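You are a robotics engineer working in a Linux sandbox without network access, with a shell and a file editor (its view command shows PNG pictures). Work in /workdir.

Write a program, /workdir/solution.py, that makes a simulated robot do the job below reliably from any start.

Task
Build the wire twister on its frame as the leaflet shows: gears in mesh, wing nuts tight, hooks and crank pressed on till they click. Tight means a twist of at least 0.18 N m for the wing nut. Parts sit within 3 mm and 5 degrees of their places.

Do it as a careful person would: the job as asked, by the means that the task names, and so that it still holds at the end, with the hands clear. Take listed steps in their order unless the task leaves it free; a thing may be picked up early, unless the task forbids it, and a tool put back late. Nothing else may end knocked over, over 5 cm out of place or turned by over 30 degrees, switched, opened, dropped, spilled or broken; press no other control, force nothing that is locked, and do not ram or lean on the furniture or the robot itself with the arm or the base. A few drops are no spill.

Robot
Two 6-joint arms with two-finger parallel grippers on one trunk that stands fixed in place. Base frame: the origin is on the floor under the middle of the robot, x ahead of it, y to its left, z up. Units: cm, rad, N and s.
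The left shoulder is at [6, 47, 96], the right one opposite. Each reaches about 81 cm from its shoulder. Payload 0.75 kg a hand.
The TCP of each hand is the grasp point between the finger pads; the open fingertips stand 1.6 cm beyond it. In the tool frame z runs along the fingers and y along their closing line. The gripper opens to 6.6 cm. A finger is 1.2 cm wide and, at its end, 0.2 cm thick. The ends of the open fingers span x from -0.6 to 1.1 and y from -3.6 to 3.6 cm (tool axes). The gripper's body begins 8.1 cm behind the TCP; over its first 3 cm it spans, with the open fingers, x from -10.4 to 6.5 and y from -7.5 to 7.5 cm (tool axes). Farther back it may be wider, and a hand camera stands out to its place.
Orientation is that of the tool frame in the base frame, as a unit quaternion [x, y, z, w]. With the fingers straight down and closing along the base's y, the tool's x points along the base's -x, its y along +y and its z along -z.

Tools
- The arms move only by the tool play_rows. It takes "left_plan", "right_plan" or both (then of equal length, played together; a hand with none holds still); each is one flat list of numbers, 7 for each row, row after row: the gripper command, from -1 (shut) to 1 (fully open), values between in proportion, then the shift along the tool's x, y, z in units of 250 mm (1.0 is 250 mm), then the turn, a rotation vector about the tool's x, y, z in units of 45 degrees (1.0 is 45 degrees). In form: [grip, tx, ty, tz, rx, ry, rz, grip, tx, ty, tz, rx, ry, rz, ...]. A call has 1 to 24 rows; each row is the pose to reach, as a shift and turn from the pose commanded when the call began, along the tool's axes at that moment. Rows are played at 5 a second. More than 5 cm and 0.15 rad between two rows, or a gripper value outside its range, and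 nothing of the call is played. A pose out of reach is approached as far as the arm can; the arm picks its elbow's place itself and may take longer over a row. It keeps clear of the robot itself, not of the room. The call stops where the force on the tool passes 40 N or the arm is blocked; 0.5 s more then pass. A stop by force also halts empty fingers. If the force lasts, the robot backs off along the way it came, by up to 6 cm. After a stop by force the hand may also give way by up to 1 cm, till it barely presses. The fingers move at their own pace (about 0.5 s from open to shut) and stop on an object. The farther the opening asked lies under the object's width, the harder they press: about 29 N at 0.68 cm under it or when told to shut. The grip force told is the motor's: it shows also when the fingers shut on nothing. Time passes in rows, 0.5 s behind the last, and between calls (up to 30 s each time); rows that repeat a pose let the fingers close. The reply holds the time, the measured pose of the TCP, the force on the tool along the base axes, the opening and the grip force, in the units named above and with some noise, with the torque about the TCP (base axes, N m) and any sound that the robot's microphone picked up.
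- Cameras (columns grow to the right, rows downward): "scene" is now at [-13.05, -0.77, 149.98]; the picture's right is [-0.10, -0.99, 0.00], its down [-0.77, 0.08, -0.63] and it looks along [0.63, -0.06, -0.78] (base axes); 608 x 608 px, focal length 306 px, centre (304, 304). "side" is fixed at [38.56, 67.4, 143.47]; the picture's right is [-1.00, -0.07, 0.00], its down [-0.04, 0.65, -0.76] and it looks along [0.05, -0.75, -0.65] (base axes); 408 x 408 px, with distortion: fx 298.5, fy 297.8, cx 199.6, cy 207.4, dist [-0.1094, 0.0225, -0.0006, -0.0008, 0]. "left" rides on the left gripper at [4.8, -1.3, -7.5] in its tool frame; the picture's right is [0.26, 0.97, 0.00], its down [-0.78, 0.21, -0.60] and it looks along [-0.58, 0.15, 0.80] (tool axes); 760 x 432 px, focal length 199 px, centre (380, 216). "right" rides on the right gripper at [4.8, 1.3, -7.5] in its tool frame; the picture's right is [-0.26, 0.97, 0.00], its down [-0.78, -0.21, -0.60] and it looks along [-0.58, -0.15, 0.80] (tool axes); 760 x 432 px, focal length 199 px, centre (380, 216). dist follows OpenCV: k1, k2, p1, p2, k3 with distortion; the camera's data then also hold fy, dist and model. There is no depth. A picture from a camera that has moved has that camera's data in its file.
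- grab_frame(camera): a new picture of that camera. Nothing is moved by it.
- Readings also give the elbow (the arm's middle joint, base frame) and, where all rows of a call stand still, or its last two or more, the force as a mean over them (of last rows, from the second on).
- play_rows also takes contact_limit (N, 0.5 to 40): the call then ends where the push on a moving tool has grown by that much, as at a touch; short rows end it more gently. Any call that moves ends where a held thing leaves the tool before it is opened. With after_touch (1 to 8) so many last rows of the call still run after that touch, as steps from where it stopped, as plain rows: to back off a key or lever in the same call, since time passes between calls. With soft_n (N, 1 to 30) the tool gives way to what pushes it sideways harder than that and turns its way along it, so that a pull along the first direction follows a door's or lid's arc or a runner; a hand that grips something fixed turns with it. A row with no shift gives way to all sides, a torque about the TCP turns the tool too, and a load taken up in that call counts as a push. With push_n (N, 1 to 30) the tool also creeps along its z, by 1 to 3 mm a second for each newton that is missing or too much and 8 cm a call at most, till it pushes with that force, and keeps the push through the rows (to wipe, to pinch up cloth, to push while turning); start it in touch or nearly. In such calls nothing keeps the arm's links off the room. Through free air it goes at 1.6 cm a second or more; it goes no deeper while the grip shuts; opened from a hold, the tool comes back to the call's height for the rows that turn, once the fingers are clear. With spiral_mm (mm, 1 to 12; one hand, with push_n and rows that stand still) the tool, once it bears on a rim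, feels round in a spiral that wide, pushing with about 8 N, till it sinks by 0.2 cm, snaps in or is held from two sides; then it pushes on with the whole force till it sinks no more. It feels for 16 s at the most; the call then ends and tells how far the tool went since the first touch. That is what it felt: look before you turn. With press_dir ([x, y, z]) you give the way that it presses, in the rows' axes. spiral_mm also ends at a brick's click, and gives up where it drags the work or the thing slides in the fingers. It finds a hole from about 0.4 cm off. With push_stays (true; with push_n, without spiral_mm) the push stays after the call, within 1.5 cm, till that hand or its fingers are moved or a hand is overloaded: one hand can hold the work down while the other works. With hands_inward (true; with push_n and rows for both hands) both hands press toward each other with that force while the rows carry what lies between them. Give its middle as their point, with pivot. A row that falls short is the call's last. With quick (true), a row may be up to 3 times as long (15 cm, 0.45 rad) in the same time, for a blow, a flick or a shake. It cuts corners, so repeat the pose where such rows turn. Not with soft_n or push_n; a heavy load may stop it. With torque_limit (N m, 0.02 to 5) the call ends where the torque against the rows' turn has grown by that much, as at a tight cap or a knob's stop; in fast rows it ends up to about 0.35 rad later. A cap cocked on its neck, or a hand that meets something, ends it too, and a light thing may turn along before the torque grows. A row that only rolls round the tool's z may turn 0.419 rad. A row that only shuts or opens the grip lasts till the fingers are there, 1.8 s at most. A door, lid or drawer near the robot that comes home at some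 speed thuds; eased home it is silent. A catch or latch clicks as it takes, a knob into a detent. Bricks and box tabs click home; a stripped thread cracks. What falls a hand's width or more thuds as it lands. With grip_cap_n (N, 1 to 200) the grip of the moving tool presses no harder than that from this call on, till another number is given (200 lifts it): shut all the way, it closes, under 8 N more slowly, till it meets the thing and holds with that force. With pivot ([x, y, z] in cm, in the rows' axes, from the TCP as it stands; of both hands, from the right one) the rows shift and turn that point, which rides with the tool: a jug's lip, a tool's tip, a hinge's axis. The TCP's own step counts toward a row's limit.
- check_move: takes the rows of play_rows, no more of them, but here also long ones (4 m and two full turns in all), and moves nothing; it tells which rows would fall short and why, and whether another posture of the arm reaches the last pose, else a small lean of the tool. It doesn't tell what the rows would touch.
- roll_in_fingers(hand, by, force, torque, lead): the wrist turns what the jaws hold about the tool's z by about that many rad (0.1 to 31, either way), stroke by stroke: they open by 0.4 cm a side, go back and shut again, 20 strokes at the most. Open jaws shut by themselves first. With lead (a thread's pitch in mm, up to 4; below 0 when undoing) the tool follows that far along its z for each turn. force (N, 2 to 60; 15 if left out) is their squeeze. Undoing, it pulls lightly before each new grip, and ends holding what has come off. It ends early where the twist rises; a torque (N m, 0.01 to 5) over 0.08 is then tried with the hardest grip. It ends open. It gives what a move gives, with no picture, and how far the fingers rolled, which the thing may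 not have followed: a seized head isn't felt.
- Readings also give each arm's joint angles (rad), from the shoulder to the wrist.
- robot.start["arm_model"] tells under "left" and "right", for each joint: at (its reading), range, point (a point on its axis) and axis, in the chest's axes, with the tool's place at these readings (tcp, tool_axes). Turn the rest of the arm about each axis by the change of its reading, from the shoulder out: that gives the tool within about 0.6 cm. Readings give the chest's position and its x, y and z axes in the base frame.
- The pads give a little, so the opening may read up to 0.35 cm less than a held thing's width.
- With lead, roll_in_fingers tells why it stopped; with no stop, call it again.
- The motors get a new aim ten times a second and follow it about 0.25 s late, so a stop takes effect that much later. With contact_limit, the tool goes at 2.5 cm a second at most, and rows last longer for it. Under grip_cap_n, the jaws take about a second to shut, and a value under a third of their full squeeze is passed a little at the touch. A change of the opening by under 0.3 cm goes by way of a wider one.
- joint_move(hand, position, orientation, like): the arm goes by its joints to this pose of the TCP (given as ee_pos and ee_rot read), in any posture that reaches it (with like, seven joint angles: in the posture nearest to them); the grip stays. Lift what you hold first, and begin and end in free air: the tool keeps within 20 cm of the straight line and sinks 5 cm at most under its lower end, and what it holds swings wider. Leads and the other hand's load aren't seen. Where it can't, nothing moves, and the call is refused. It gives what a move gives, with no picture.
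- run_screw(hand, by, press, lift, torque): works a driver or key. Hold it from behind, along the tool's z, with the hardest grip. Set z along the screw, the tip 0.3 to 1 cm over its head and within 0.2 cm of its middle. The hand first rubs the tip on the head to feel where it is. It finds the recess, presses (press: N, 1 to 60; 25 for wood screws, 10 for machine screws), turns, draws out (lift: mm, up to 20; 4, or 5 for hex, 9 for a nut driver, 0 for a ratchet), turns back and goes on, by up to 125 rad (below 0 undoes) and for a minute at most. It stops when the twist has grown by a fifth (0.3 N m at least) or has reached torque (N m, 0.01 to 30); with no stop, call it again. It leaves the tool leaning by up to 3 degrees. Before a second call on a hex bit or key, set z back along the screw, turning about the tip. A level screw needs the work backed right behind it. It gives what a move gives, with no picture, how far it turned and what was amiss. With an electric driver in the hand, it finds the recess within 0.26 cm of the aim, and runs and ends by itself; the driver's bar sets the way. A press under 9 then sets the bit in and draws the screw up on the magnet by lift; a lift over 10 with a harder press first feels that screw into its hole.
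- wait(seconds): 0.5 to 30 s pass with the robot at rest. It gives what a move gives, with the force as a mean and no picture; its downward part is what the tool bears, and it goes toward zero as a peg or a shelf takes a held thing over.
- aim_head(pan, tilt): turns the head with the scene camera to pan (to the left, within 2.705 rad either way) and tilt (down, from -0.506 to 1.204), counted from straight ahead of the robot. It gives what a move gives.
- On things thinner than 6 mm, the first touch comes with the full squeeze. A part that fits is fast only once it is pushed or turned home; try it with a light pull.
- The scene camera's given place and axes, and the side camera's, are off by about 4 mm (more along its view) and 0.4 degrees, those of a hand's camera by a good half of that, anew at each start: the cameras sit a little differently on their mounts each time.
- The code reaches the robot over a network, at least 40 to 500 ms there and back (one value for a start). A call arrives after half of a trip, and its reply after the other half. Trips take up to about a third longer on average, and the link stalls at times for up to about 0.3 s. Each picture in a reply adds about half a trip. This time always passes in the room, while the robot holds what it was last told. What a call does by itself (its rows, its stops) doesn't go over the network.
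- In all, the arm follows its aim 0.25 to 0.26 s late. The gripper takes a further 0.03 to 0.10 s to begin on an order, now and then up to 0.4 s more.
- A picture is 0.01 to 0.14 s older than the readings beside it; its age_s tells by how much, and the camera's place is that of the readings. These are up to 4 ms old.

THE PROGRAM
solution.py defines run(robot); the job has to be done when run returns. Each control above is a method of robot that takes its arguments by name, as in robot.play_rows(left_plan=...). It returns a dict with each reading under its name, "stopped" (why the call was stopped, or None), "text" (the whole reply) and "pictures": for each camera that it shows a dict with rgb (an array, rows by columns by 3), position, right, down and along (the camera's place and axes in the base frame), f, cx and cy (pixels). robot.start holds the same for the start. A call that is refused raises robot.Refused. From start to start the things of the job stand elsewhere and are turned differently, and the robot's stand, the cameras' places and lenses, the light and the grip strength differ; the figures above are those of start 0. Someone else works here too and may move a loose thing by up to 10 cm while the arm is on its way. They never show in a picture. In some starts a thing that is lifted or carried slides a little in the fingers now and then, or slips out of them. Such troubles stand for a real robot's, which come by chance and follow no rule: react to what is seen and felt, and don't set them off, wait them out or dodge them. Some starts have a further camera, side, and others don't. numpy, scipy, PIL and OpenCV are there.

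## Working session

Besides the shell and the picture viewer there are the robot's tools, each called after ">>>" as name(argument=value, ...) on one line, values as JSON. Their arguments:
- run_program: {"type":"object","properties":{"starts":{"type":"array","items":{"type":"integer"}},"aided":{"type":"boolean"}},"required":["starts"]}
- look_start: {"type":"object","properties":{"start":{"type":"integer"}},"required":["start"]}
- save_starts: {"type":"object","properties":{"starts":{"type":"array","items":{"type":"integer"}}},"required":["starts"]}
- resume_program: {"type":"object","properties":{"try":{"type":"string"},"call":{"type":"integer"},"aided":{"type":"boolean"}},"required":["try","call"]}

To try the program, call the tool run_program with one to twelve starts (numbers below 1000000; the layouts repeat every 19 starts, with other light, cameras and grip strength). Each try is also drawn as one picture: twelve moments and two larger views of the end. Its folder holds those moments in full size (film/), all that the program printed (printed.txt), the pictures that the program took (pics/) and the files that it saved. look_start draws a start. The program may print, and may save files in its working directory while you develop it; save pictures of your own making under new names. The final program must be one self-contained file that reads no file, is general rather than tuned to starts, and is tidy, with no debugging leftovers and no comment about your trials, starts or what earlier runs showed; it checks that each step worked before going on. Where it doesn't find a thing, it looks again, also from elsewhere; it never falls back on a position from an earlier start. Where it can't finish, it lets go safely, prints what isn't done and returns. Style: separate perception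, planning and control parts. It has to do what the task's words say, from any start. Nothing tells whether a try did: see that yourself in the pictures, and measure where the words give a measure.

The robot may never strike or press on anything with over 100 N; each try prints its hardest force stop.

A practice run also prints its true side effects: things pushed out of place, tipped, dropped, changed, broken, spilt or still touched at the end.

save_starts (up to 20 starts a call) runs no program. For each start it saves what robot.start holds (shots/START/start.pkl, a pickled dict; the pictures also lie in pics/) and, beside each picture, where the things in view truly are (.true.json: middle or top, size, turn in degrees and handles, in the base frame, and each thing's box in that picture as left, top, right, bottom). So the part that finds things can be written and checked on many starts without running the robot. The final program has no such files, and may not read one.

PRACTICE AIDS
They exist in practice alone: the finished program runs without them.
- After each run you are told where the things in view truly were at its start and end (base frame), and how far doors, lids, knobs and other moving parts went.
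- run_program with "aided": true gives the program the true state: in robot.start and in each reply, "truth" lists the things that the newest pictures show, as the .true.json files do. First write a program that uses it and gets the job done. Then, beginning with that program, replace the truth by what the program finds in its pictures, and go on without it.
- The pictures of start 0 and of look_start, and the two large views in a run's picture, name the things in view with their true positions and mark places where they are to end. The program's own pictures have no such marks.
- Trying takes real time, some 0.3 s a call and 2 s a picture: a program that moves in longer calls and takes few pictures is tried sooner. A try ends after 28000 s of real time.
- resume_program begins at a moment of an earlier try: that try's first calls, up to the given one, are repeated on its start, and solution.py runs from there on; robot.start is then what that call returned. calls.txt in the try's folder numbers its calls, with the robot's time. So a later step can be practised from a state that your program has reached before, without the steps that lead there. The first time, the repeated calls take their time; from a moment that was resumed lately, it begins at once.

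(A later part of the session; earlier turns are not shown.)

```bash
cd /workdir && wc -l src/*.py && cat build.sh res.sh lg.sh
```

```text
   208 src/a_geometry.py
   135 src/b_shapes.py
   229 src/c_kit.py
   152 src/d_vision.py
   127 src/e_calib.py
   265 src/f_search.py
   380 src/g_planning.py
   314 src/h_control.py
   172 src/i_lookout.py
   250 src/j_job.py
  2232 total
#!/bin/bash
# ./build.sh [dev files...]: concatenates src/*.py (+ extras) into solution.py; lib.py is always the plain one
cd /workdir; cat src/[a-z]_*.py > lib.py; cat lib.py "$@" > solution.py
#!/bin/bash
# ./res.sh RUN INDEX [STOP] [extra files]: builds solution.py to resume after checkpoint INDEX of RUN; prints the call number
cd /workdir; run=$1; i=$(printf %02d $2); stop=${3:-99}; shift; shift; shift
python3 -c "
import base64,zlib
print('RESUME = %r; STOP = $stop'%base64.b64encode(zlib.compress(open('runs/$run/ck$i.pkl','rb').read())).decode())" > /tmp/resume_blob.py
./build.sh dev.py /tmp/resume_blob.py "$@"; grep "CHECKPOINT $((10#$i))\b" runs/$run/log.txt
#!/bin/bash
# ./lg.sh RUN [from-call] [to-call]: compact log
awk -v a=${2:-0} -v b=${3:-99999} '{n=substr($1,2)+0; if ($1 !~ /^c[0-9]+$/ || (n>=a && n<=b)) print}' /workdir/runs/$1/log.txt | grep -v "stock" | sed 's/ -\?0\.[0-3] -\?0\.[0-3] -\?0\.[0-3] deg//g; s/ mm\]/]/g; s/ mm yaw -\?0 tilt 0//; s/  */ /g; s/-0\.0\b/0/g; s/\b0\./\./g' | cut -c1-220
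```

```bash
cd /workdir && cat src/a_geometry.py src/b_shapes.py src/c_kit.py
```

```text
"""Builds the wire twister of the leaflet on its frame.

The program has five parts: geometry (poses, arm kinematics, shapes of the kit), perception,
planning, control and the job itself. Units are cm, rad, N and s. A pose is a 4 x 4 matrix.
"""
import functools
import itertools
from dataclasses import dataclass, field

import cv2
import numpy as np
from scipy.optimize import least_squares
from scipy.spatial.transform import Rotation

# ======================================================================================
# Geometry: poses
# ======================================================================================

DEG = np.pi / 180
UP = np.array([0.0, 0.0, 1.0])
LEVEL = np.array([1.0, 1.0, 0.0])


class Setback(Exception):
    """A step did not work out."""


def pose(position=(0, 0, 0), rotation=None):
    result = np.eye(4)
    result[:3, 3] = position
    if rotation is not None:
        result[:3, :3] = rotation
    return result


def turn(vector):
    return cv2.Rodrigues(np.array(vector, float))[0]


def turn_vector(rotation):
    return Rotation.from_matrix(rotation[:3, :3]).as_rotvec()


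def about_z(angle):
    c, s = np.cos(angle), np.sin(angle)
    return np.array([[c, -s, 0], [s, c, 0], [0, 0, 1]])


def about_y(angle):
    c, s = np.cos(angle), np.sin(angle)
    return np.array([[c, 0, s], [0, 1, 0], [-s, 0, c]])


def inverse(frame):
    return pose(-frame[:3, :3].T @ frame[:3, 3], frame[:3, :3].T)


def apply(frame, points):
    return np.asarray(points, float) @ frame[:3, :3].T + frame[:3, 3]


def shifted(frame, shift):
    return pose(frame[:3, 3] + shift, frame[:3, :3])


def raised(frame, height):
    return shifted(frame, height * UP)


def backed(tool, distance):
    """The tool's pose drawn back upward, square to its closing line."""
    return shifted(tool, distance * unit(UP - tool[2, 1] * tool[:3, 1]))


def upright(frame):
    return pose(frame[:3, 3], about_z(yaw_of(frame)))


def spun(frame, point, angle, axis=UP):
    """The pose turned about an axis through a point."""
    return pose(point, turn(angle * axis)) @ shifted(frame, -point)


def nudged(frame, change):
    """The pose shifted by change[:3] and turned about its origin by change[3:], in outer axes."""
    return pose(frame[:3, 3] + change[:3], turn(change[3:6]) @ frame[:3, :3])


def difference(goal, start):
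    """The change that nudges start into goal."""
    return np.r_[goal[:3, 3] - start[:3, 3], turn_vector(goal[:3, :3] @ start[:3, :3].T)]


def between(start, end, share):
    return nudged(start, share * difference(end, start))


def yaw_of(frame):
    return np.arctan2(frame[1, 0] - frame[0, 1], frame[0, 0] + frame[1, 1])


def lean_of(frame):
    return np.arccos(np.clip(frame[2, 2], -1, 1))


def spacing(a, b):
    """Level distance between two poses."""
    return np.linalg.norm(a[:2, 3] - b[:2, 3])


def wrap(angle, period=2 * np.pi):
    return (angle + period / 2) % period - period / 2


def unit(vectors):
    return vectors / np.maximum(np.linalg.norm(vectors, axis=-1, keepdims=True), 1e-9)


def ramp(value, low, high):
    return np.clip((value - low) / (high - low), 0, 1)


def ring(radius, height, count, centre=(0, 0)):
    angles = np.arange(count) * 2 * np.pi / count
    return np.c_[centre[0] + radius * np.cos(angles), centre[1] + radius * np.sin(angles),
                 np.full(count, height)]


# ======================================================================================
# Geometry: the arms
# ======================================================================================

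SHOULDERS = {"left": np.array([6.0, 47.0, 96.0]), "right": np.array([6.0, -47.0, 96.0])}
JOINT_SIGNS = {"left": np.array([-1, 1, 1, -1, 1, -1]), "right": np.ones(6)}
UPPER_ARM = np.array([5.95, 0.0, 30.0])
FOREARM = 30.0
HAND_LENGTH = 19.97
FINGERS_DOWN = np.diag([-1.0, 1.0, -1.0])
FULL_OPENING = 6.6


def links(joints):
    """Elbow, wrist and TCP (from the shoulder), the joint axes and the tool's rotation."""
    base = about_z(joints[0])
    forearm = base @ about_y(joints[1] + joints[2])
    rolled = forearm @ about_z(joints[3])
    hand = rolled @ about_y(joints[4])
    elbow = base @ about_y(joints[1]) @ UPPER_ARM
    wrist = elbow + FOREARM * forearm[:, 2]
    points = np.array([elbow, wrist, wrist + HAND_LENGTH * hand[:, 2]])
    axes = np.array([UP, base[:, 1], base[:, 1], forearm[:, 2], rolled[:, 1], hand[:, 2]])
    return points, axes, hand @ about_z(joints[5])


def forward(side, joints):
    points, _, rotation = links(joints)
    return pose(SHOULDERS[side] + points[2], rotation)


def jacobian(joints):
    """Shift and turn of the tool (rows) for a turn of each joint (columns)."""
    (elbow, wrist, tcp), axes, _ = links(joints)
    pivots = np.array([0 * UP, 0 * UP, elbow, wrist, wrist, wrist])
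    return np.c_[np.cross(axes, tcp - pivots), axes].T


def solve_joints(side, tool):
    """Joint angles of the elbow-up posture; out of reach, the elbow is straight."""
    wrist = tool[:3, 3] - HAND_LENGTH * tool[:3, 2] - SHOULDERS[side]
    upper, offset = np.linalg.norm(UPPER_ARM), np.arctan2(UPPER_ARM[0], UPPER_ARM[2])
    bend = np.arccos(np.clip((wrist @ wrist - upper ** 2 - FOREARM ** 2) / (2 * upper * FOREARM), -1, 1))
    base = np.arctan2(wrist[1], wrist[0])
    shoulder = (np.arctan2(np.hypot(*wrist[:2]), wrist[2]) - offset
                - np.arctan2(FOREARM * np.sin(bend), upper + FOREARM * np.cos(bend)))
    rest = (about_z(base) @ about_y(shoulder + bend + offset)).T @ tool[:3, :3]
    return np.array([base, shoulder, bend + offset, np.arctan2(rest[1, 2], rest[0, 2]),
                     np.arccos(np.clip(rest[2, 2], -1, 1)), np.arctan2(rest[2, 1], -rest[2, 0])])


def gravity_levers(joints):
    """For each joint the lever (m) with which the weight beyond it turns it."""
    (elbow, wrist, tcp), axes, _ = links(joints)
    beyond = np.array([0 * UP, (elbow + wrist) / 4 + tcp / 2, 0.4 * wrist + 0.6 * tcp - elbow,
                       tcp - wrist, tcp - wrist, 0 * UP])
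    return (axes[:, 1] * beyond[:, 0] - axes[:, 0] * beyond[:, 1]) / 100


def hand_rotation(azimuth, tilt):
    """Fingers down, closing level, their tips swung out toward the azimuth by the tilt."""
    return about_z(azimuth) @ about_y(-tilt) @ FINGERS_DOWN


def azimuth_of(tool):
    return np.arctan2(-tool[0, 1], tool[1, 1])


def span(side, place):
    return np.linalg.norm(SHOULDERS[side] - place[:3, 3])


def nearer_side(place):
    return min(SHOULDERS, key=lambda side: span(side, place))


def bearing(side, point):
    return np.arctan2(point[1] - SHOULDERS[side][1], point[0] - SHOULDERS[side][0])


# ======================================================================================
# Geometry: shapes, as far as their edges show in a picture
# ======================================================================================

class Lathe:
    """An upright solid of revolution; its profile lists (radius, height) from the bottom up."""

    def __init__(self, profile, centre=(0, 0), rims=None, step=0.22):
        self.radii, self.heights = np.array(profile, float).T
        self.centre, self.step = np.array(centre, float), step
        self.rims = profile if rims is None else rims

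    def edges(self):
        return [circle_edge(radius, height, self.centre, self.step) for radius, height in self.rims]

    def silhouette(self, eye):
        away = eye[:2] - self.centre
        distance, azimuth = np.linalg.norm(away), np.arctan2(away[1], away[0])
        found = []
        for r0, r1, z0, z1 in zip(self.radii, self.radii[1:], self.heights, self.heights[1:]):
            if z1 - z0 < self.step:
                continue
            cosine = (r0 + (r1 - r0) / (z1 - z0) * (eye[2] - z0)) / max(distance, 1e-6)
            if abs(cosine) < 1:
                for angle in azimuth + np.arccos(cosine) * np.array([-1, 1]):
                    out = np.array([np.cos(angle), np.sin(angle)])
                    found.append(line_edge(np.r_[self.centre + r0 * out, z0],
                                           np.r_[self.centre + r1 * out, z1], self.step))
        return found

    def contains(self, points):
        radius = np.interp(points[..., 2], self.heights, self.radii, left=0, right=0)
        between = (points[..., 2] > self.heights[0] + 0.02) & (points[..., 2] < self.heights[-1] - 0.02)
        return between & (np.linalg.norm(points[..., :2] - self.centre, axis=-1) < radius - 0.02)


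class Prism:
    """A polygon drawn out between two heights, in axes that may be turned against the shape's."""
    GRID = 0.02

    def __init__(self, polygon, bottom, top, axes=np.eye(3), step=0.22, faces=(0, 1), corners=True):
        self.polygon, self.levels = np.array(polygon, float), (bottom, top)
        self.axes, self.step, self.faces, self.corners = axes, step, faces, corners
        self.origin = self.polygon.min(0) - 3 * self.GRID
        cells = np.round((self.polygon - self.origin) / self.GRID).astype(np.int32)
        mask = cv2.fillPoly(np.zeros(cells.max(0)[::-1] + 4, np.uint8), [cells], 1)
        self.mask = cv2.erode(mask, np.ones((3, 3))).astype(bool)

    def edges(self):
        found = []
        for a, b in zip(self.polygon, np.roll(self.polygon, -1, 0)):
            found += [line_edge(np.r_[a, self.levels[face]], np.r_[b, self.levels[face]], self.step)
                      for face in self.faces]
            if self.corners:
                found.append(line_edge(np.r_[a, self.levels[0]], np.r_[a, self.levels[1]], self.step))
        return [(points @ self.axes.T, tangents @ self.axes.T) for points, tangents in found]

    def silhouette(self, eye):
        return []

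    def contains(self, points):
        local = points @ self.axes
        cells = np.clip(np.round((local[..., :2] - self.origin) / self.GRID).astype(int),
                        0, np.array(self.mask.shape[::-1]) - 1)
        return (self.mask[cells[..., 1], cells[..., 0]]
                & (local[..., 2] > self.levels[0] + 0.02) & (local[..., 2] < self.levels[1] - 0.02))


class Mounted:
    """A solid set at a place within a greater shape. One that is not drawn only hides others."""

    def __init__(self, solid, place, drawn):
        self.solid, self.place, self.back, self.drawn = solid, place, inverse(place), drawn

    def edges(self):
        return moved_edges(self.solid.edges(), self.place) if self.drawn else []

    def silhouette(self, eye):
        return moved_edges(self.solid.silhouette(apply(self.back, eye)), self.place) if self.drawn else []

    def contains(self, points):
        return self.solid.contains(apply(self.back, points))


def moved_edges(edges, place):
    return [(apply(place, points), tangents @ place[:3, :3].T) for points, tangents in edges]


def circle_edge(radius, height, centre=(0, 0), step=0.22):
    points = ring(radius, height, max(10, int(2 * np.pi * radius / step)), centre)
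    return points, unit(np.cross(UP, points - np.r_[centre, height]))


def line_edge(start, end, step=0.22):
    start, end = np.array(start, float), np.array(end, float)
    count = max(1, round(np.linalg.norm(end - start) / step))
    return (start + np.outer((np.arange(count) + 0.5) / count, end - start),
            np.tile(unit(end - start), (count, 1)))


def rectangle(x0, x1, y0, y1):
    return [(x0, y0), (x1, y0), (x1, y1), (x0, y1)]


class Shape:
    """Solids, further edges on them (marks) and spots of known colour (paint)."""
    SIGHT_STEPS = np.geomspace(0.08, 6, 22)

    def __init__(self, name, solids, marks=(), paint=None, period=0.0, slack=0.65, clarity=0.75, core=None):
        self.name, self.solids, self.marks, self.paint = name, solids, list(marks), paint or {}
        self.period = period  # the turn after which it looks the same; 0 for a round thing
        self.slack = slack  # how far from its origin the middle of its colour may seem to be
        self.clarity = clarity  # the share of its edges and colours that a good picture shows
        self.core = core  # a round piece of it, which can be found before its turn is known
        self.edges = [edge for solid in solids for edge in solid.edges()] + self.marks

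    def contains(self, points):
        inside = np.zeros(points.shape[:-1], bool)
        for solid in self.solids:
            inside |= solid.contains(points)
        return inside

    def in_sight(self, points, eye):
        rays = points[:, None] + unit(eye - points)[:, None] * self.SIGHT_STEPS[:, None]
        return ~self.contains(rays).any(1)

    def contour(self, eye):
        """Points and tangents of the edges that are seen from the eye, all in the shape's axes."""
        edges = self.edges + [edge for solid in self.solids for edge in solid.silhouette(eye)]
        points, tangents = (np.vstack(column) for column in zip(*edges))
        seen = self.in_sight(points, eye)
        seen &= np.abs(np.sum(tangents * unit(eye - points), axis=1)) < 0.97
        return points[seen], tangents[seen]


# ======================================================================================
# Geometry: the kit and the fingers
# ======================================================================================

TABLE_HEIGHT = 74.0
BOARD_HEIGHT = 2.6
TABLE_TOP = ((19, 80), (-65, 58))  # the stretch of table, in x and y, that the arms work over
DECK = (-1982.0, 0, 2000.0, 82.5)  # the robot's own deck, as the rim of a vast cylinder: x, y, radius, top
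KIT_AREA = ((21, 78), (-58, 44))  # the part of it on which the kit may be laid out

# The frame's origin is on top of its board, over the middle hole; x points away from the robot.
# A part's origin is the middle of its underside.
HOLES = {"middle": (0, 0), "left": (0, 4.26), "far": (3.689, -2.13), "near": (-3.689, -2.13),
         "crank": (0, -4.86)}
STUDS = {"far": (4.7, 5.12), "near": (-4.7, -8.18)}
STUD_HEIGHT = 3.75
THREAD_PITCH = 0.125
GEAR_MODULE = 0.3
GEAR_PIN = 1.4
WHEEL_TOP = 2.2
COVER_THICKNESS = 0.8
BOARD_SIDES = (-6.6, 6.6, -10.29, 7.29)
COVER_SIDES = (-6.2, 6.2, -9.7, 6.7)


def stud(centre):
    return Lathe([(0.39, 0), (0.39, STUD_HEIGHT - 0.1), (0.29, STUD_HEIGHT)], centre,
                 rims=[(0.39, 0), (0.29, STUD_HEIGHT)], step=0.3)


def gear_shape(name, teeth, radius, height, colour):
    pitch = GEAR_MODULE * teeth / 2
    tooth = np.array([(pitch - 0.38, -0.21), (pitch, -0.2), (pitch + 0.3, -0.09),
                      (pitch + 0.3, 0.09), (pitch, 0.2), (pitch - 0.38, 0.21)])
    outline = np.vstack([tooth @ about_z(2 * np.pi * k / teeth)[:2, :2].T for k in range(teeth)])
    shaft = Lathe([(radius, WHEEL_TOP), (radius, height - 0.2), (radius - 0.17, height)],
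                  rims=[(radius, WHEEL_TOP), (radius - 0.17, height)])
    return Shape(name, [Prism(outline, GEAR_PIN, WHEEL_TOP, corners=False), shaft],
                 paint={colour: ring(pitch - 0.55, WHEEL_TOP, 12), f"not {colour}": ring(pitch + 1.2, GEAR_PIN, 12)},
                 period=2 * np.pi / teeth, slack=0.4 + 0.25 * pitch, clarity=0.55)


def nut_shape():
    wing = np.array([(0.75, 0.38), (1.8, 0.9), (1.8, 1.9), (1.55, 2.1), (1.1, 2.1), (0.66, 1.15)])
    upright = np.array([[1.0, 0, 0], [0, 0, -1], [0, 1, 0]])
    wings = [Prism(wing * [sign, 1], -0.19, 0.19, upright, corners=False) for sign in (1, -1)]
    hub = Shape("hub", [Lathe([(0.83, 0), (0.67, 1.15)])], [circle_edge(0.42, 1.15)])
    return Shape("wing nut", hub.solids + wings, hub.marks, period=np.pi, slack=0.9, clarity=0.55, core=hub,
                 paint={"steel": ring(0.45, 1.15, 8), "table": ring(2.4, 0, 12)})


FRAME = Shape("frame",
              [Prism(rectangle(*BOARD_SIDES), -2.0, 0, step=0.6, faces=(1,), corners=False)]
              + [stud(centre) for centre in STUDS.values()],
              [circle_edge(0.72, 0, centre) for centre in HOLES.values()],
              paint={"pale": ring(5.9, 0, 16, (0, -1.5)), "not pale": ring(12, -BOARD_HEIGHT, 16, (0, -1.5))},
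              period=2 * np.pi, slack=3.5, clarity=0.7)
BUSH = Shape("bush", [Lathe([(0.7, 0.9), (0.7, 1.2), (1.0, 1.2), (1.0, 1.8)], rims=[(1.0, 1.2), (1.0, 1.8)])],
             [circle_edge(0.54, 1.8)], paint={"brass": ring(0.7, 1.8, 8), "not brass": ring(1.9, 0.8, 12), "not table": ring(1.6, 1.2, 12)})
LARGE_GEAR = gear_shape("large gear", 18, 0.6, 4.1, "yellow")
CRANK_GEAR = gear_shape("crank gear", 14, 0.7, 4.9, "red")
SMALL_GEAR = gear_shape("small gear", 10, 0.6, 4.9, "white")
SLEEVE = Shape("sleeve", [Lathe([(0.9, 0), (0.9, 2.2)])], [circle_edge(0.54, 2.2)],
               paint={"steel": ring(0.7, 2.2, 8), "table": ring(2.0, 0, 12)}, slack=1.2, clarity=0.88)
KNOB = Lathe([(1.2, 1.0), (1.2, 2.4), (1.1, 2.5)], rims=[(1.2, 1.0), (1.15, 2.47)])
COVER = Shape("cover", [KNOB],
              Prism(rectangle(*COVER_SIDES), 0, COVER_THICKNESS, step=0.7, corners=False).edges()
              + [circle_edge(0.66, COVER_THICKNESS, HOLES[name], 0.4) for name in HOLES if name != "middle"],
              paint={"black": ring(0.6, 2.2, 8), "not black": ring(2.6, 0.8, 12)},
              period=2 * np.pi, slack=1.0, clarity=0.5, core=Shape("knob", [KNOB]))
NUT = nut_shape()
HOOK = Shape("hook", [Lathe([(0.93, 0), (0.93, 1.6), (0.4, 2.1)], rims=[(0.93, 0), (0.93, 1.6)])],
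             paint={"blue": ring(0.55, 1.3, 8), "not blue": ring(2.0, 0, 12)})
CRANK_HUB = Lathe([(1.08, 0), (1.08, 1.45)])
CRANK = Shape("crank", [CRANK_HUB, Prism(rectangle(0.8, 3.0, -0.58, 0.58), 0.1, 0.75),
                        Lathe([(0.66, 1.1), (0.66, 3.5), (0.45, 3.7)], (2.42, 0), rims=[(0.45, 3.7)])],
              paint={"black": ring(0.5, 1.1, 8), "not black": ring(2.2, 0, 12), "red": ring(0.3, 3.3, 4, (2.42, 0))},
              period=2 * np.pi, slack=1.4, clarity=0.62, core=Shape("hub", [CRANK_HUB]))


def whole(shape, colour, body, solids=(), marks=(), clarity=0.6):
    """The shape with the pieces that are hidden while it is laid out; body lists points inside its coloured piece."""
    return Shape(shape.name, shape.solids + list(solids), shape.marks + list(marks), {colour: np.vstack(body)},
                 shape.period, clarity=clarity)


def whole_gear(shape, colour, radius):
    pin = Lathe([(0.33, 0), (0.47, 0.17), (0.47, GEAR_PIN)], rims=[(0.36, 0), (0.47, GEAR_PIN)])
    return whole(shape, colour, [ring(radius, (GEAR_PIN + WHEEL_TOP) / 2, 12)], [pin], clarity=0.5)


WHOLE = {
    BUSH: whole(BUSH, "brass", [ring(0.5, 0.4, 6), ring(0.75, 1.5, 8)],
                [Lathe([(0.62, 0), (0.7, 0.1), (0.7, 1.0)], rims=[(0.68, 0.05), (0.7, 1.2)])], [circle_edge(0.46, 0)]),
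    LARGE_GEAR: whole_gear(LARGE_GEAR, "yellow", 1.9),
    CRANK_GEAR: whole_gear(CRANK_GEAR, "red", 1.5),
    SMALL_GEAR: whole_gear(SMALL_GEAR, "white", 1.0),
    SLEEVE: whole(SLEEVE, "steel", [ring(0.6, 0.5, 6), ring(0.6, 1.7, 6)], marks=[circle_edge(0.54, 0)]),
    COVER: whole(COVER, "black", [ring(0.8, 1.8, 8)], clarity=0.45),
    NUT: whole(NUT, "steel", [ring(0.5, 0.6, 4), ring(1.3, 1.3, 2)], marks=[circle_edge(0.42, 0)], clarity=0.5),
    HOOK: whole(HOOK, "blue", [ring(0.6, 0.4, 6), ring(0.6, 1.4, 6)], marks=[circle_edge(0.7, 0)]),
    CRANK: whole(CRANK, "red", [ring(0.4, z, 4, (2.42, 0)) for z in (1.7, 3.1)], clarity=0.5)}


@dataclass(eq=False)
class Kind:
    """A sort of part, and how it is taken and put in."""
    shape: Shape
    count: int
    width: float  # between the fingers
    tips: float  # height of the fingertips over its underside when they hold it
    depth: float  # how far it slides into or onto its place
    pillars: tuple  # upright cylinders (x, y, radius, height) that it fills
    stand: float = 0.0  # how far the stand that it is laid out in reaches round it; 0 for none
    sideways: float = None  # how far the hand's azimuth may be from its own x (None: any way)
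    facing: float = 0.0  # the turn from its own x to that azimuth
    swing: float = 0.0  # how far it is turned clockwise at its place

    @property
    def height(self):
        return max(pillar[3] for pillar in self.pillars)

    @property
    def radius(self):
        return max(np.hypot(x, y) + radius for x, y, radius, _ in self.pillars)

    @property
    def hull(self):
        """Points round all of it."""
        return np.vstack([ring(radius, z, 8, (x, y)) for x, y, radius, height in self.pillars for z in (0, height)])

    @property
    def rest(self):
        """The height of its underside over the table where it is laid out."""
        return 0.6 if self.stand else 0.0


def slab(x0, x1, y0, y1, height):
    """Upright cylinders that about fill a rectangle."""
    return tuple((x, y, 2.3, height) for x in np.linspace(x0 + 1.9, x1 - 1.9, 4) for y in np.linspace(y0 + 1.9, y1 - 1.9, 5))


BUSHES = Kind(BUSH, 5, 2.0, 1.15, 1.2, ((0, 0, 1.0, 1.8),), stand=2.4)
LARGE_GEARS = Kind(LARGE_GEAR, 1, 1.2, 2.5, GEAR_PIN, ((0, 0, 3.0, WHEEL_TOP), (0, 0, 0.6, 4.1)), stand=4.2)
CRANK_GEARS = Kind(CRANK_GEAR, 1, 1.4, 2.9, GEAR_PIN, ((0, 0, 2.4, WHEEL_TOP), (0, 0, 0.7, 4.9)), stand=4.2)
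SMALL_GEARS = Kind(SMALL_GEAR, 3, 1.2, 2.9, GEAR_PIN, ((0, 0, 1.8, WHEEL_TOP), (0, 0, 0.6, 4.9)), stand=4.2)
SLEEVES = Kind(SLEEVE, 2, 1.8, 0.6, STUD_HEIGHT, ((0, 0, 0.9, 2.2),))
COVERS = Kind(COVER, 1, 2.4, 1.15, 1.7, ((0, 0, 1.2, 2.5),) + slab(*COVER_SIDES, COVER_THICKNESS))
NUTS = Kind(NUT, 2, 3.6, 0.65, 0.75, ((0, 0, 0.85, 1.15), (1.2, 0, 0.6, 2.1), (-1.2, 0, 0.6, 2.1)),
            sideways=0.0, facing=np.pi / 2, swing=50 * DEG)
HOOKS = Kind(HOOK, 3, 1.86, 0.55, 1.0, ((0, 0, 0.93, 2.1), (0, 0, 0.75, 4.1)))
CRANKS = Kind(CRANK, 1, 2.16, 0.5, 1.0, ((0, 0, 1.08, 1.45), (1.5, 0, 0.65, 0.75), (2.42, 0, 0.7, 3.7)),
              sideways=15 * DEG)
KINDS = (BUSHES, LARGE_GEARS, CRANK_GEARS, SMALL_GEARS, SLEEVES, COVERS, NUTS, HOOKS, CRANKS)
MESHING = (SMALL_GEARS, CRANK_GEARS)
KEYED = MESHING + (COVERS,)
CLICKING = (HOOKS, CRANKS)


@dataclass(eq=False)
class Slot:
    """A place on the frame, and the kind of part that belongs there."""
    name: str
    kind: Kind
    spot: tuple
    height: float


COVER_TOP = 2.2 + COVER_THICKNESS
SLOTS = ([Slot(f"{name} bush", BUSHES, HOLES[name], -1.2) for name in ("crank", "far", "middle", "near", "left")]
         + [Slot("large gear", LARGE_GEARS, HOLES["middle"], -0.8)]
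         + [Slot(f"{name} gear", SMALL_GEARS, HOLES[name], -0.8) for name in ("left", "far", "near")]
         + [Slot("crank gear", CRANK_GEARS, HOLES["crank"], -0.8)]
         + [Slot(f"{name} sleeve", SLEEVES, spot, 0) for name, spot in STUDS.items()]
         + [Slot("cover", COVERS, HOLES["middle"], 2.2)]
         + [Slot(f"{name} wing nut", NUTS, STUDS[name], COVER_TOP) for name in ("near", "far")]
         + [Slot(f"{name} hook", HOOKS, HOLES[name], COVER_TOP + 0.1) for name in ("left", "far", "near")]
         + [Slot("crank", CRANKS, HOLES["crank"], COVER_TOP + 0.1)])


@dataclass(eq=False)
class Part:
    kind: Kind
    place: np.ndarray
    score: float = 1.0
    astray: bool = False  # whether it has fallen, and may lie in any way and on anything

    @property
    def shape(self):
        return WHOLE[self.kind.shape] if self.astray else self.kind.shape


def assembly_shape(parts):
    """The frame with these parts on it, whose places are in its axes. Teeth, wings and sleeves have play."""
    solids, marks = list(FRAME.solids), list(FRAME.marks)
    for part in parts:
        solids += [Mounted(solid, part.place, isinstance(solid, Lathe) and part.kind is not SLEEVES)
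                   for solid in part.kind.shape.solids]
        marks += moved_edges(part.kind.shape.marks, part.place) if part.kind in (BUSHES, COVERS) else []
    return Shape("frame", solids, marks, FRAME.paint, FRAME.period, FRAME.slack, FRAME.clarity)


# One finger in the tool's axes, with y counted outward from its pad; the tips are off the TCP in x.
FINGER_TIP = np.array([(-0.15, 0, 1.57), (0.8, 0, 1.57), (-0.15, 0.27, 1.57), (0.8, 0.27, 1.57)])
BETWEEN_TIPS = FINGER_TIP[:2].mean(0)
FINGER_HULLS = [
    np.vstack([FINGER_TIP, [(-2.6, 0.65, -5.2), (-2.6, 2.6, -5.2), (1.87, 0.55, -3.6), (1.87, 2.5, -3.6),
                            (1.6, 0.65, -5.4), (1.6, 2.8, -5.4)]]),
    np.array([(x, y, z) for x, z in ((1.8, -3.5), (2.35, -3.85), (2.62, -4.4), (2.55, -5.0), (1.7, -5.6))
              for y in (0.68, 3.0)]),
    np.array([(x, y, z) for x in (-2.7, 1.9) for y in (0.75, 3.1) for z in (-5.2, -7.2)])]
FINGER_EDGES = [((-0.15, 0, 1.57), (-1.23, 0.29, -1.43)), ((-0.15, 0, 1.57), (0.8, 0, 1.57)),
                ((0.8, 0.27, 1.57), (1.42, 1.54, -1.43))]
FINGER_RAIL = np.array([(x, y, z) for x in (-3, -9) for y in (-12, 12) for z in (-5.6, -7.3)])


def on_fingers(points, opening):
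    """Points of the one finger, set on the two fingers of a gripper that is so far open."""
    return [(np.array(points) + [0, opening / 2, 0]) * [1, sign, 1] for sign in (1, -1)]


def hand_hulls(opening):
    return [hull for piece in FINGER_HULLS for hull in on_fingers(piece, opening)] + [FINGER_RAIL]


def finger_shape(opening):
    return Shape("fingers", [], [line_edge(*ends, 0.15) for edge in FINGER_EDGES for ends in on_fingers(edge, opening)])
```

```bash
cd /workdir && cat src/d_vision.py src/e_calib.py
```

```text
# ======================================================================================
# Perception: pictures, and shapes fitted to their edges
# ======================================================================================

def camera_pose(picture):
    left, _, right = np.linalg.svd(np.column_stack([picture["right"], picture["down"], picture["along"]]))
    return pose(picture["position"], left @ right)


class View:
    """A picture, the pose of its camera, and which of its pixels show the room."""

    def __init__(self, picture, camera):
        self.camera = camera
        self.focal, self.centre = picture["f"], np.array([picture["cx"], picture["cy"]])
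        self.image = cv2.GaussianBlur(np.asarray(picture["rgb"], np.float32), (0, 0), 0.6)
        self.free = np.zeros(self.image.shape[:2], np.float32)
        self.free[3:-3, 3:-3] = 1
        self._gradients, self.colours = {}, None

    def pixels(self, local):
        """Pixels of points that are given in the camera's axes."""
        return self.focal * local[..., :2] / np.maximum(local[..., 2:], 0.3) + self.centre

    def project(self, points):
        return self.pixels(apply(inverse(self.camera), points))

    def normals(self, points, tangents):
        """Pixels and unit normals of edge points that are given in the camera's axes."""
        pixels = self.pixels(points)
        along = unit(self.pixels(points + 0.01 * tangents) - pixels)
        return pixels, along[..., ::-1] * [1, -1]

    @staticmethod
    def sample(image, pixels):
        flat = np.clip(pixels.reshape(-1, 2) - 0.5, -9, 9999).astype(np.float32)
        grid = np.resize(flat, (len(flat) // 1024 + 1, 1024, 2))
        values = cv2.remap(image, grid, None, cv2.INTER_LINEAR, borderMode=cv2.BORDER_REPLICATE)
        return values.reshape(-1, *image.shape[2:])[:len(flat)].reshape(pixels.shape[:-1] + image.shape[2:])

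    def shows(self, pixels):
        return self.sample(self.free, pixels) > 0.9

    def hide(self, hulls, margin=2):
        """Blanks out convex bodies, given by their corners in the camera's axes."""
        for hull in hulls:
            outline = cv2.convexHull(np.clip(self.pixels(hull), -5000, 5000).round().astype(np.int32))
            cv2.fillConvexPoly(self.free, outline, 0)
            cv2.polylines(self.free, [outline], True, 0, 2 * margin)

    def edge_evidence(self, pixels, normals, blur=0.0):
        """From -1 to 1: whether edges with these normals pass through these pixels."""
        if blur not in self._gradients:
            dx, dy = (cv2.Sobel(self.image, -1, *order, scale=1 / 8) for order in ((1, 0), (0, 1)))
            tensor = np.dstack([(dx * dx - dy * dy).sum(2), 2 * (dx * dy).sum(2), (dx * dx + dy * dy).sum(2)])
            tensor = cv2.GaussianBlur(tensor, (0, 0), blur) if blur else tensor
            floor = (3 + 0.03 * cv2.blur(self.image.mean(2), (9, 9))) ** 2
            self._gradients[blur] = np.ascontiguousarray(tensor[..., :2] / (tensor[..., 2] + floor)[..., None])
        double = self.sample(self._gradients[blur], pixels)
        nx, ny = normals[..., 0], normals[..., 1]
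        return double[..., 0] * (nx * nx - ny * ny) + double[..., 1] * 2 * nx * ny

    def nearest_edges(self, pixels, normals, reach):
        """Along each normal the best edge within reach (px): its pixel, and a weight from 0 to 1."""
        steps = np.arange(-reach - 1, reach + 1.01, 0.5)
        profile = self.sample(self.image, pixels[:, None] + steps[:, None] * normals[:, None])
        slope = np.linalg.norm(profile[:, 2:] - profile[:, :-2], axis=2)
        before, peak, after = slope[:, :-2], slope[:, 1:-1], slope[:, 2:]
        steps = steps[2:-2]
        merit = np.sqrt(peak) * np.exp(-0.5 * (steps / reach) ** 2) * (peak >= before) * (peak >= after)
        best = np.arange(len(pixels)), merit.argmax(1)
        fraction = (before - after)[best] / np.minimum((before - 2 * peak + after)[best], -1e-6)
        found = pixels + (steps[best[1]] + 0.25 * np.clip(fraction, -1, 1))[:, None] * normals
        weight = (merit[best] > 0) * ramp(self.edge_evidence(found, normals), 0.15, 0.7)
        return found, normals, weight * self.shows(found) * self.shows(pixels)


def seen_contour(shape, placed):
    """The contour of a shape that is placed so in a camera's axes, in those axes."""
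    points, tangents = shape.contour(inverse(placed)[:3, 3])
    return apply(placed, points), tangents @ placed[:3, :3].T


def edge_scores(shape, view, place, shifts, blur=0.0, count=400):
    """How well the shape's edges agree with the picture, for each shift (base axes) of its place."""
    to_camera = inverse(view.camera)
    points, tangents = seen_contour(shape, to_camera @ place)
    stride = len(points) // count + 1
    points, tangents = points[::stride], tangents[::stride]
    pixels, normals = view.normals(points + (shifts @ to_camera[:3, :3].T)[:, None], tangents)
    shown = view.shows(pixels)
    total = np.sum(view.edge_evidence(pixels, normals, blur) * shown, axis=1)
    return total / np.maximum(shown.sum(1), 0.5 * len(points) + 1)


def edge_score(shape, view, place):
    return edge_scores(shape, view, place, np.zeros((1, 3)))[0]


def square_grid(reach, step, axes=np.eye(3)[:2]):
    ticks = np.arange(-int(reach / step), int(reach / step) + 1) * step
    return np.array(list(itertools.product(ticks, repeat=len(axes)))) @ np.array(axes)


def best_place(shape, view, place, shifts, turns=(0,), blur=1.0):
    """The score and pose of the best among these shifts, and these turns about its own z."""
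    best = -1, place
    for angle in turns:
        turned = place @ pose(rotation=about_z(angle))
        scores = edge_scores(shape, view, turned, shifts, blur, 160)
        if scores.max() > best[0]:
            best = scores.max(), shifted(turned, shifts[scores.argmax()])
    return best


def fit_edges(sights, placements, spread, start=None, reaches=(3, 2, 1.5), noise=1.0):
    """Fits parameters so that the edges of shapes fall on the edges in pictures.

    sights lists (shape, view); placements(parameters) gives each one's pose in its camera's axes.
    Each parameter is expected within its spread of zero.
    """
    spread = np.array(spread, float)
    values = np.zeros(len(spread)) if start is None else np.array(start, float)
    for reach in reaches:
        matches = []
        for (shape, view), placed in zip(sights, placements(values)):
            points, tangents = shape.contour(inverse(placed)[:3, 3])
            pixels, normals = view.normals(apply(placed, points), tangents @ placed[:3, :3].T)
            matches.append((view, points) + view.nearest_edges(pixels, normals, reach))

        def misses(trial):
            return np.concatenate([np.sum((view.pixels(apply(placed, points)) - found) * normals, axis=1)
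                                   for (view, points, found, normals, _), placed in zip(matches, placements(trial))])

        weights = np.concatenate([match[4] for match in matches]) / noise ** 2
        miss = misses(values)
        slopes = np.column_stack([(misses(values + step) - miss) / 1e-3 for step in np.diag(spread * 1e-3)])
        change = np.zeros(len(spread))
        for tolerance in reach * np.array([0.8, 0.5, 0.3, 0.25, 0.25]):
            weighted = slopes.T * (weights / (1 + ((miss + slopes @ change) / tolerance) ** 2))
            change = np.linalg.solve(weighted @ slopes + np.eye(len(spread)), -weighted @ miss - values / spread)
        values = values + change * spread
    return values


def fit_place(shape, views, place, spread, reaches=(3, 2, 1.5)):
    """The pose near the given one that suits the pictures; spread is for shift and turn."""
    def placements(change):
        return [inverse(view.camera) @ nudged(place, change) for view in views]
    return nudged(place, fit_edges([(shape, view) for view in views], placements, spread, reaches=reaches))


# ======================================================================================
# Perception: where the hand and its camera truly are
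# ======================================================================================

class ArmModel:
    """Turns an arm's readings into true poses. Its errors are found from pictures of the frame."""
    # Joint zeros, yield of three joints under weight, shift and turn of the camera, shift of the base.
    SPREAD = np.r_[[0.01] * 3, [0.05] * 3, 0.01, 0.02, 0.05, [0.3] * 3, [0.005] * 3, [0.15] * 3]

    def __init__(self, side):
        self.side = side
        self.errors = np.zeros(len(self.SPREAD))
        self.mounts = []

    def correction(self, joints, errors=None):
        """The motion that takes the tool from where it is read to where it is."""
        errors = self.errors if errors is None else errors
        true = joints + errors[:6]
        true[[1, 2, 4]] += errors[6:9] * gravity_levers(joints)[[1, 2, 4]]
        return shifted(forward(self.side, true), errors[15:18]) @ inverse(forward(self.side, joints))

    def mount_error(self, errors=None):
        return nudged(np.eye(4), (self.errors if errors is None else errors)[9:15])

    def mount(self, errors=None):
        """The camera's pose in the tool's axes."""
        first = self.mounts[0]
        mean = nudged(first, np.median([difference(mount, first) for mount in self.mounts], axis=0))
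        return mean @ self.mount_error(errors)

    def camera(self, joints, given, errors=None):
        return self.correction(joints, errors) @ given @ self.mount_error(errors)

    def tool_at(self, joints):
        return self.correction(joints) @ forward(self.side, joints)

    def joints_for(self, tool, rounds=3):
        """The joint readings at which the tool truly has this pose."""
        joints = solve_joints(self.side, tool)
        for _ in range(rounds):
            joints = solve_joints(self.side, inverse(self.correction(joints)) @ tool)
        return joints


@dataclass
class Shot:
    """A picture from a hand's camera, with the readings that it was taken at."""
    model: ArmModel
    picture: dict
    joints: np.ndarray
    opening: float

    def camera(self, errors=None):
        return self.model.camera(self.joints, camera_pose(self.picture), errors)

    def tool(self):
        return self.camera() @ inverse(self.model.mount())

    def view(self):
        view = View(self.picture, self.camera())
        view.hide([apply(inverse(self.model.mount()), hull) for hull in hand_hulls(self.opening)])
        return view


class Calibration:
    """Fits the errors of both arms, and the pose of the frame, to pictures of the bare frame."""

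    def __init__(self, models, frame):
        self.models, self.first_guess, self.frame = models, frame, frame
        self.sightings = []

    def fit_fingers(self, shot):
        """Finds the camera's shift on its mount from where it sees the open fingers."""
        model, shape = shot.model, finger_shape(shot.opening)
        view = View(shot.picture, model.mount())
        _, place = best_place(shape, view, np.eye(4), square_grid(0.75, 0.075, np.eye(3)))
        place = fit_place(shape, [view], place, [0.3] * 3 + [1e-4] * 3)
        if edge_score(shape, view, place) > 0.6:
            model.errors[9:12] -= view.camera[:3, :3].T @ place[:3, 3]

    def add(self, shot):
        """Takes in a picture if it shows the frame, and brings that arm's errors roughly in line."""
        view = shot.view()
        earlier = [(other, seen) for other, seen in self.sightings if other.model is shot.model]
        reach = 4.5 if len(earlier) < 2 else 2.0
        _, place = best_place(FRAME, view, self.frame, square_grid(reach, 0.2), np.arange(-9, 10, 3) * DEG, 2.0)
        place = fit_place(FRAME, [view], place, [1, 1, 1, 0.05, 0.05, 0.05], (6, 4, 3, 2, 2))
        if edge_score(FRAME, view, place) < 0.65:
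            return False
        self.sightings.append((shot, inverse(view.camera) @ place))
        probes, start = ring(5, 0, 4), shot.model.errors.copy()
        spread = ArmModel.SPREAD * np.where(np.arange(len(start)) // 3 == 3, 0.1, 1)
        expected = np.where(np.arange(len(start)) // 3 == 3, start, 0)

        def misses(errors):
            apart = [apply(other.camera(errors) @ seen, probes) - apply(self.frame, probes)
                     for other, seen in earlier + self.sightings[-1:]]
            return np.r_[np.ravel(apart) / 0.1, (errors - expected) / spread]

        shot.model.errors = least_squares(misses, start, x_scale=spread, max_nfev=8).x
        return True

    def finish(self):
        """Fits everything to all the edges at once; returns the worst agreement of a picture."""
        shots = [shot for shot, _ in self.sightings]
        views = [shot.view() for shot in shots]
        sights = ([(FRAME, view) for view in views]
                  + [(finger_shape(shot.opening), View(shot.picture, np.eye(4))) for shot in shots[::2]])

        def split(values):
            errors = dict(zip(self.models, values[:-4].reshape(len(self.models), -1)))
            return errors, nudged(self.first_guess, np.r_[values[-4:-1], 0, 0, values[-1]])

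        def placements(values):
            errors, frame = split(values)
            mounts = {model: inverse(model.mount(errors[model])) for model in self.models}
            return ([inverse(shot.camera(errors[shot.model])) @ frame for shot in shots]
                    + [mounts[shot.model] for shot in shots[::2]])

        spread = np.r_[np.tile(ArmModel.SPREAD, len(self.models)), 1, 1, 0.2, 0.05]
        start = np.concatenate([model.errors for model in self.models] + [np.zeros(4)])
        errors, self.frame = split(fit_edges(sights, placements, spread, start, (4, 3, 2, 2, 1.5), noise=2.0))
        for model in self.models:
            model.errors = errors[model]
        return min(edge_score(FRAME, shot.view(), self.frame) for shot in shots)
```

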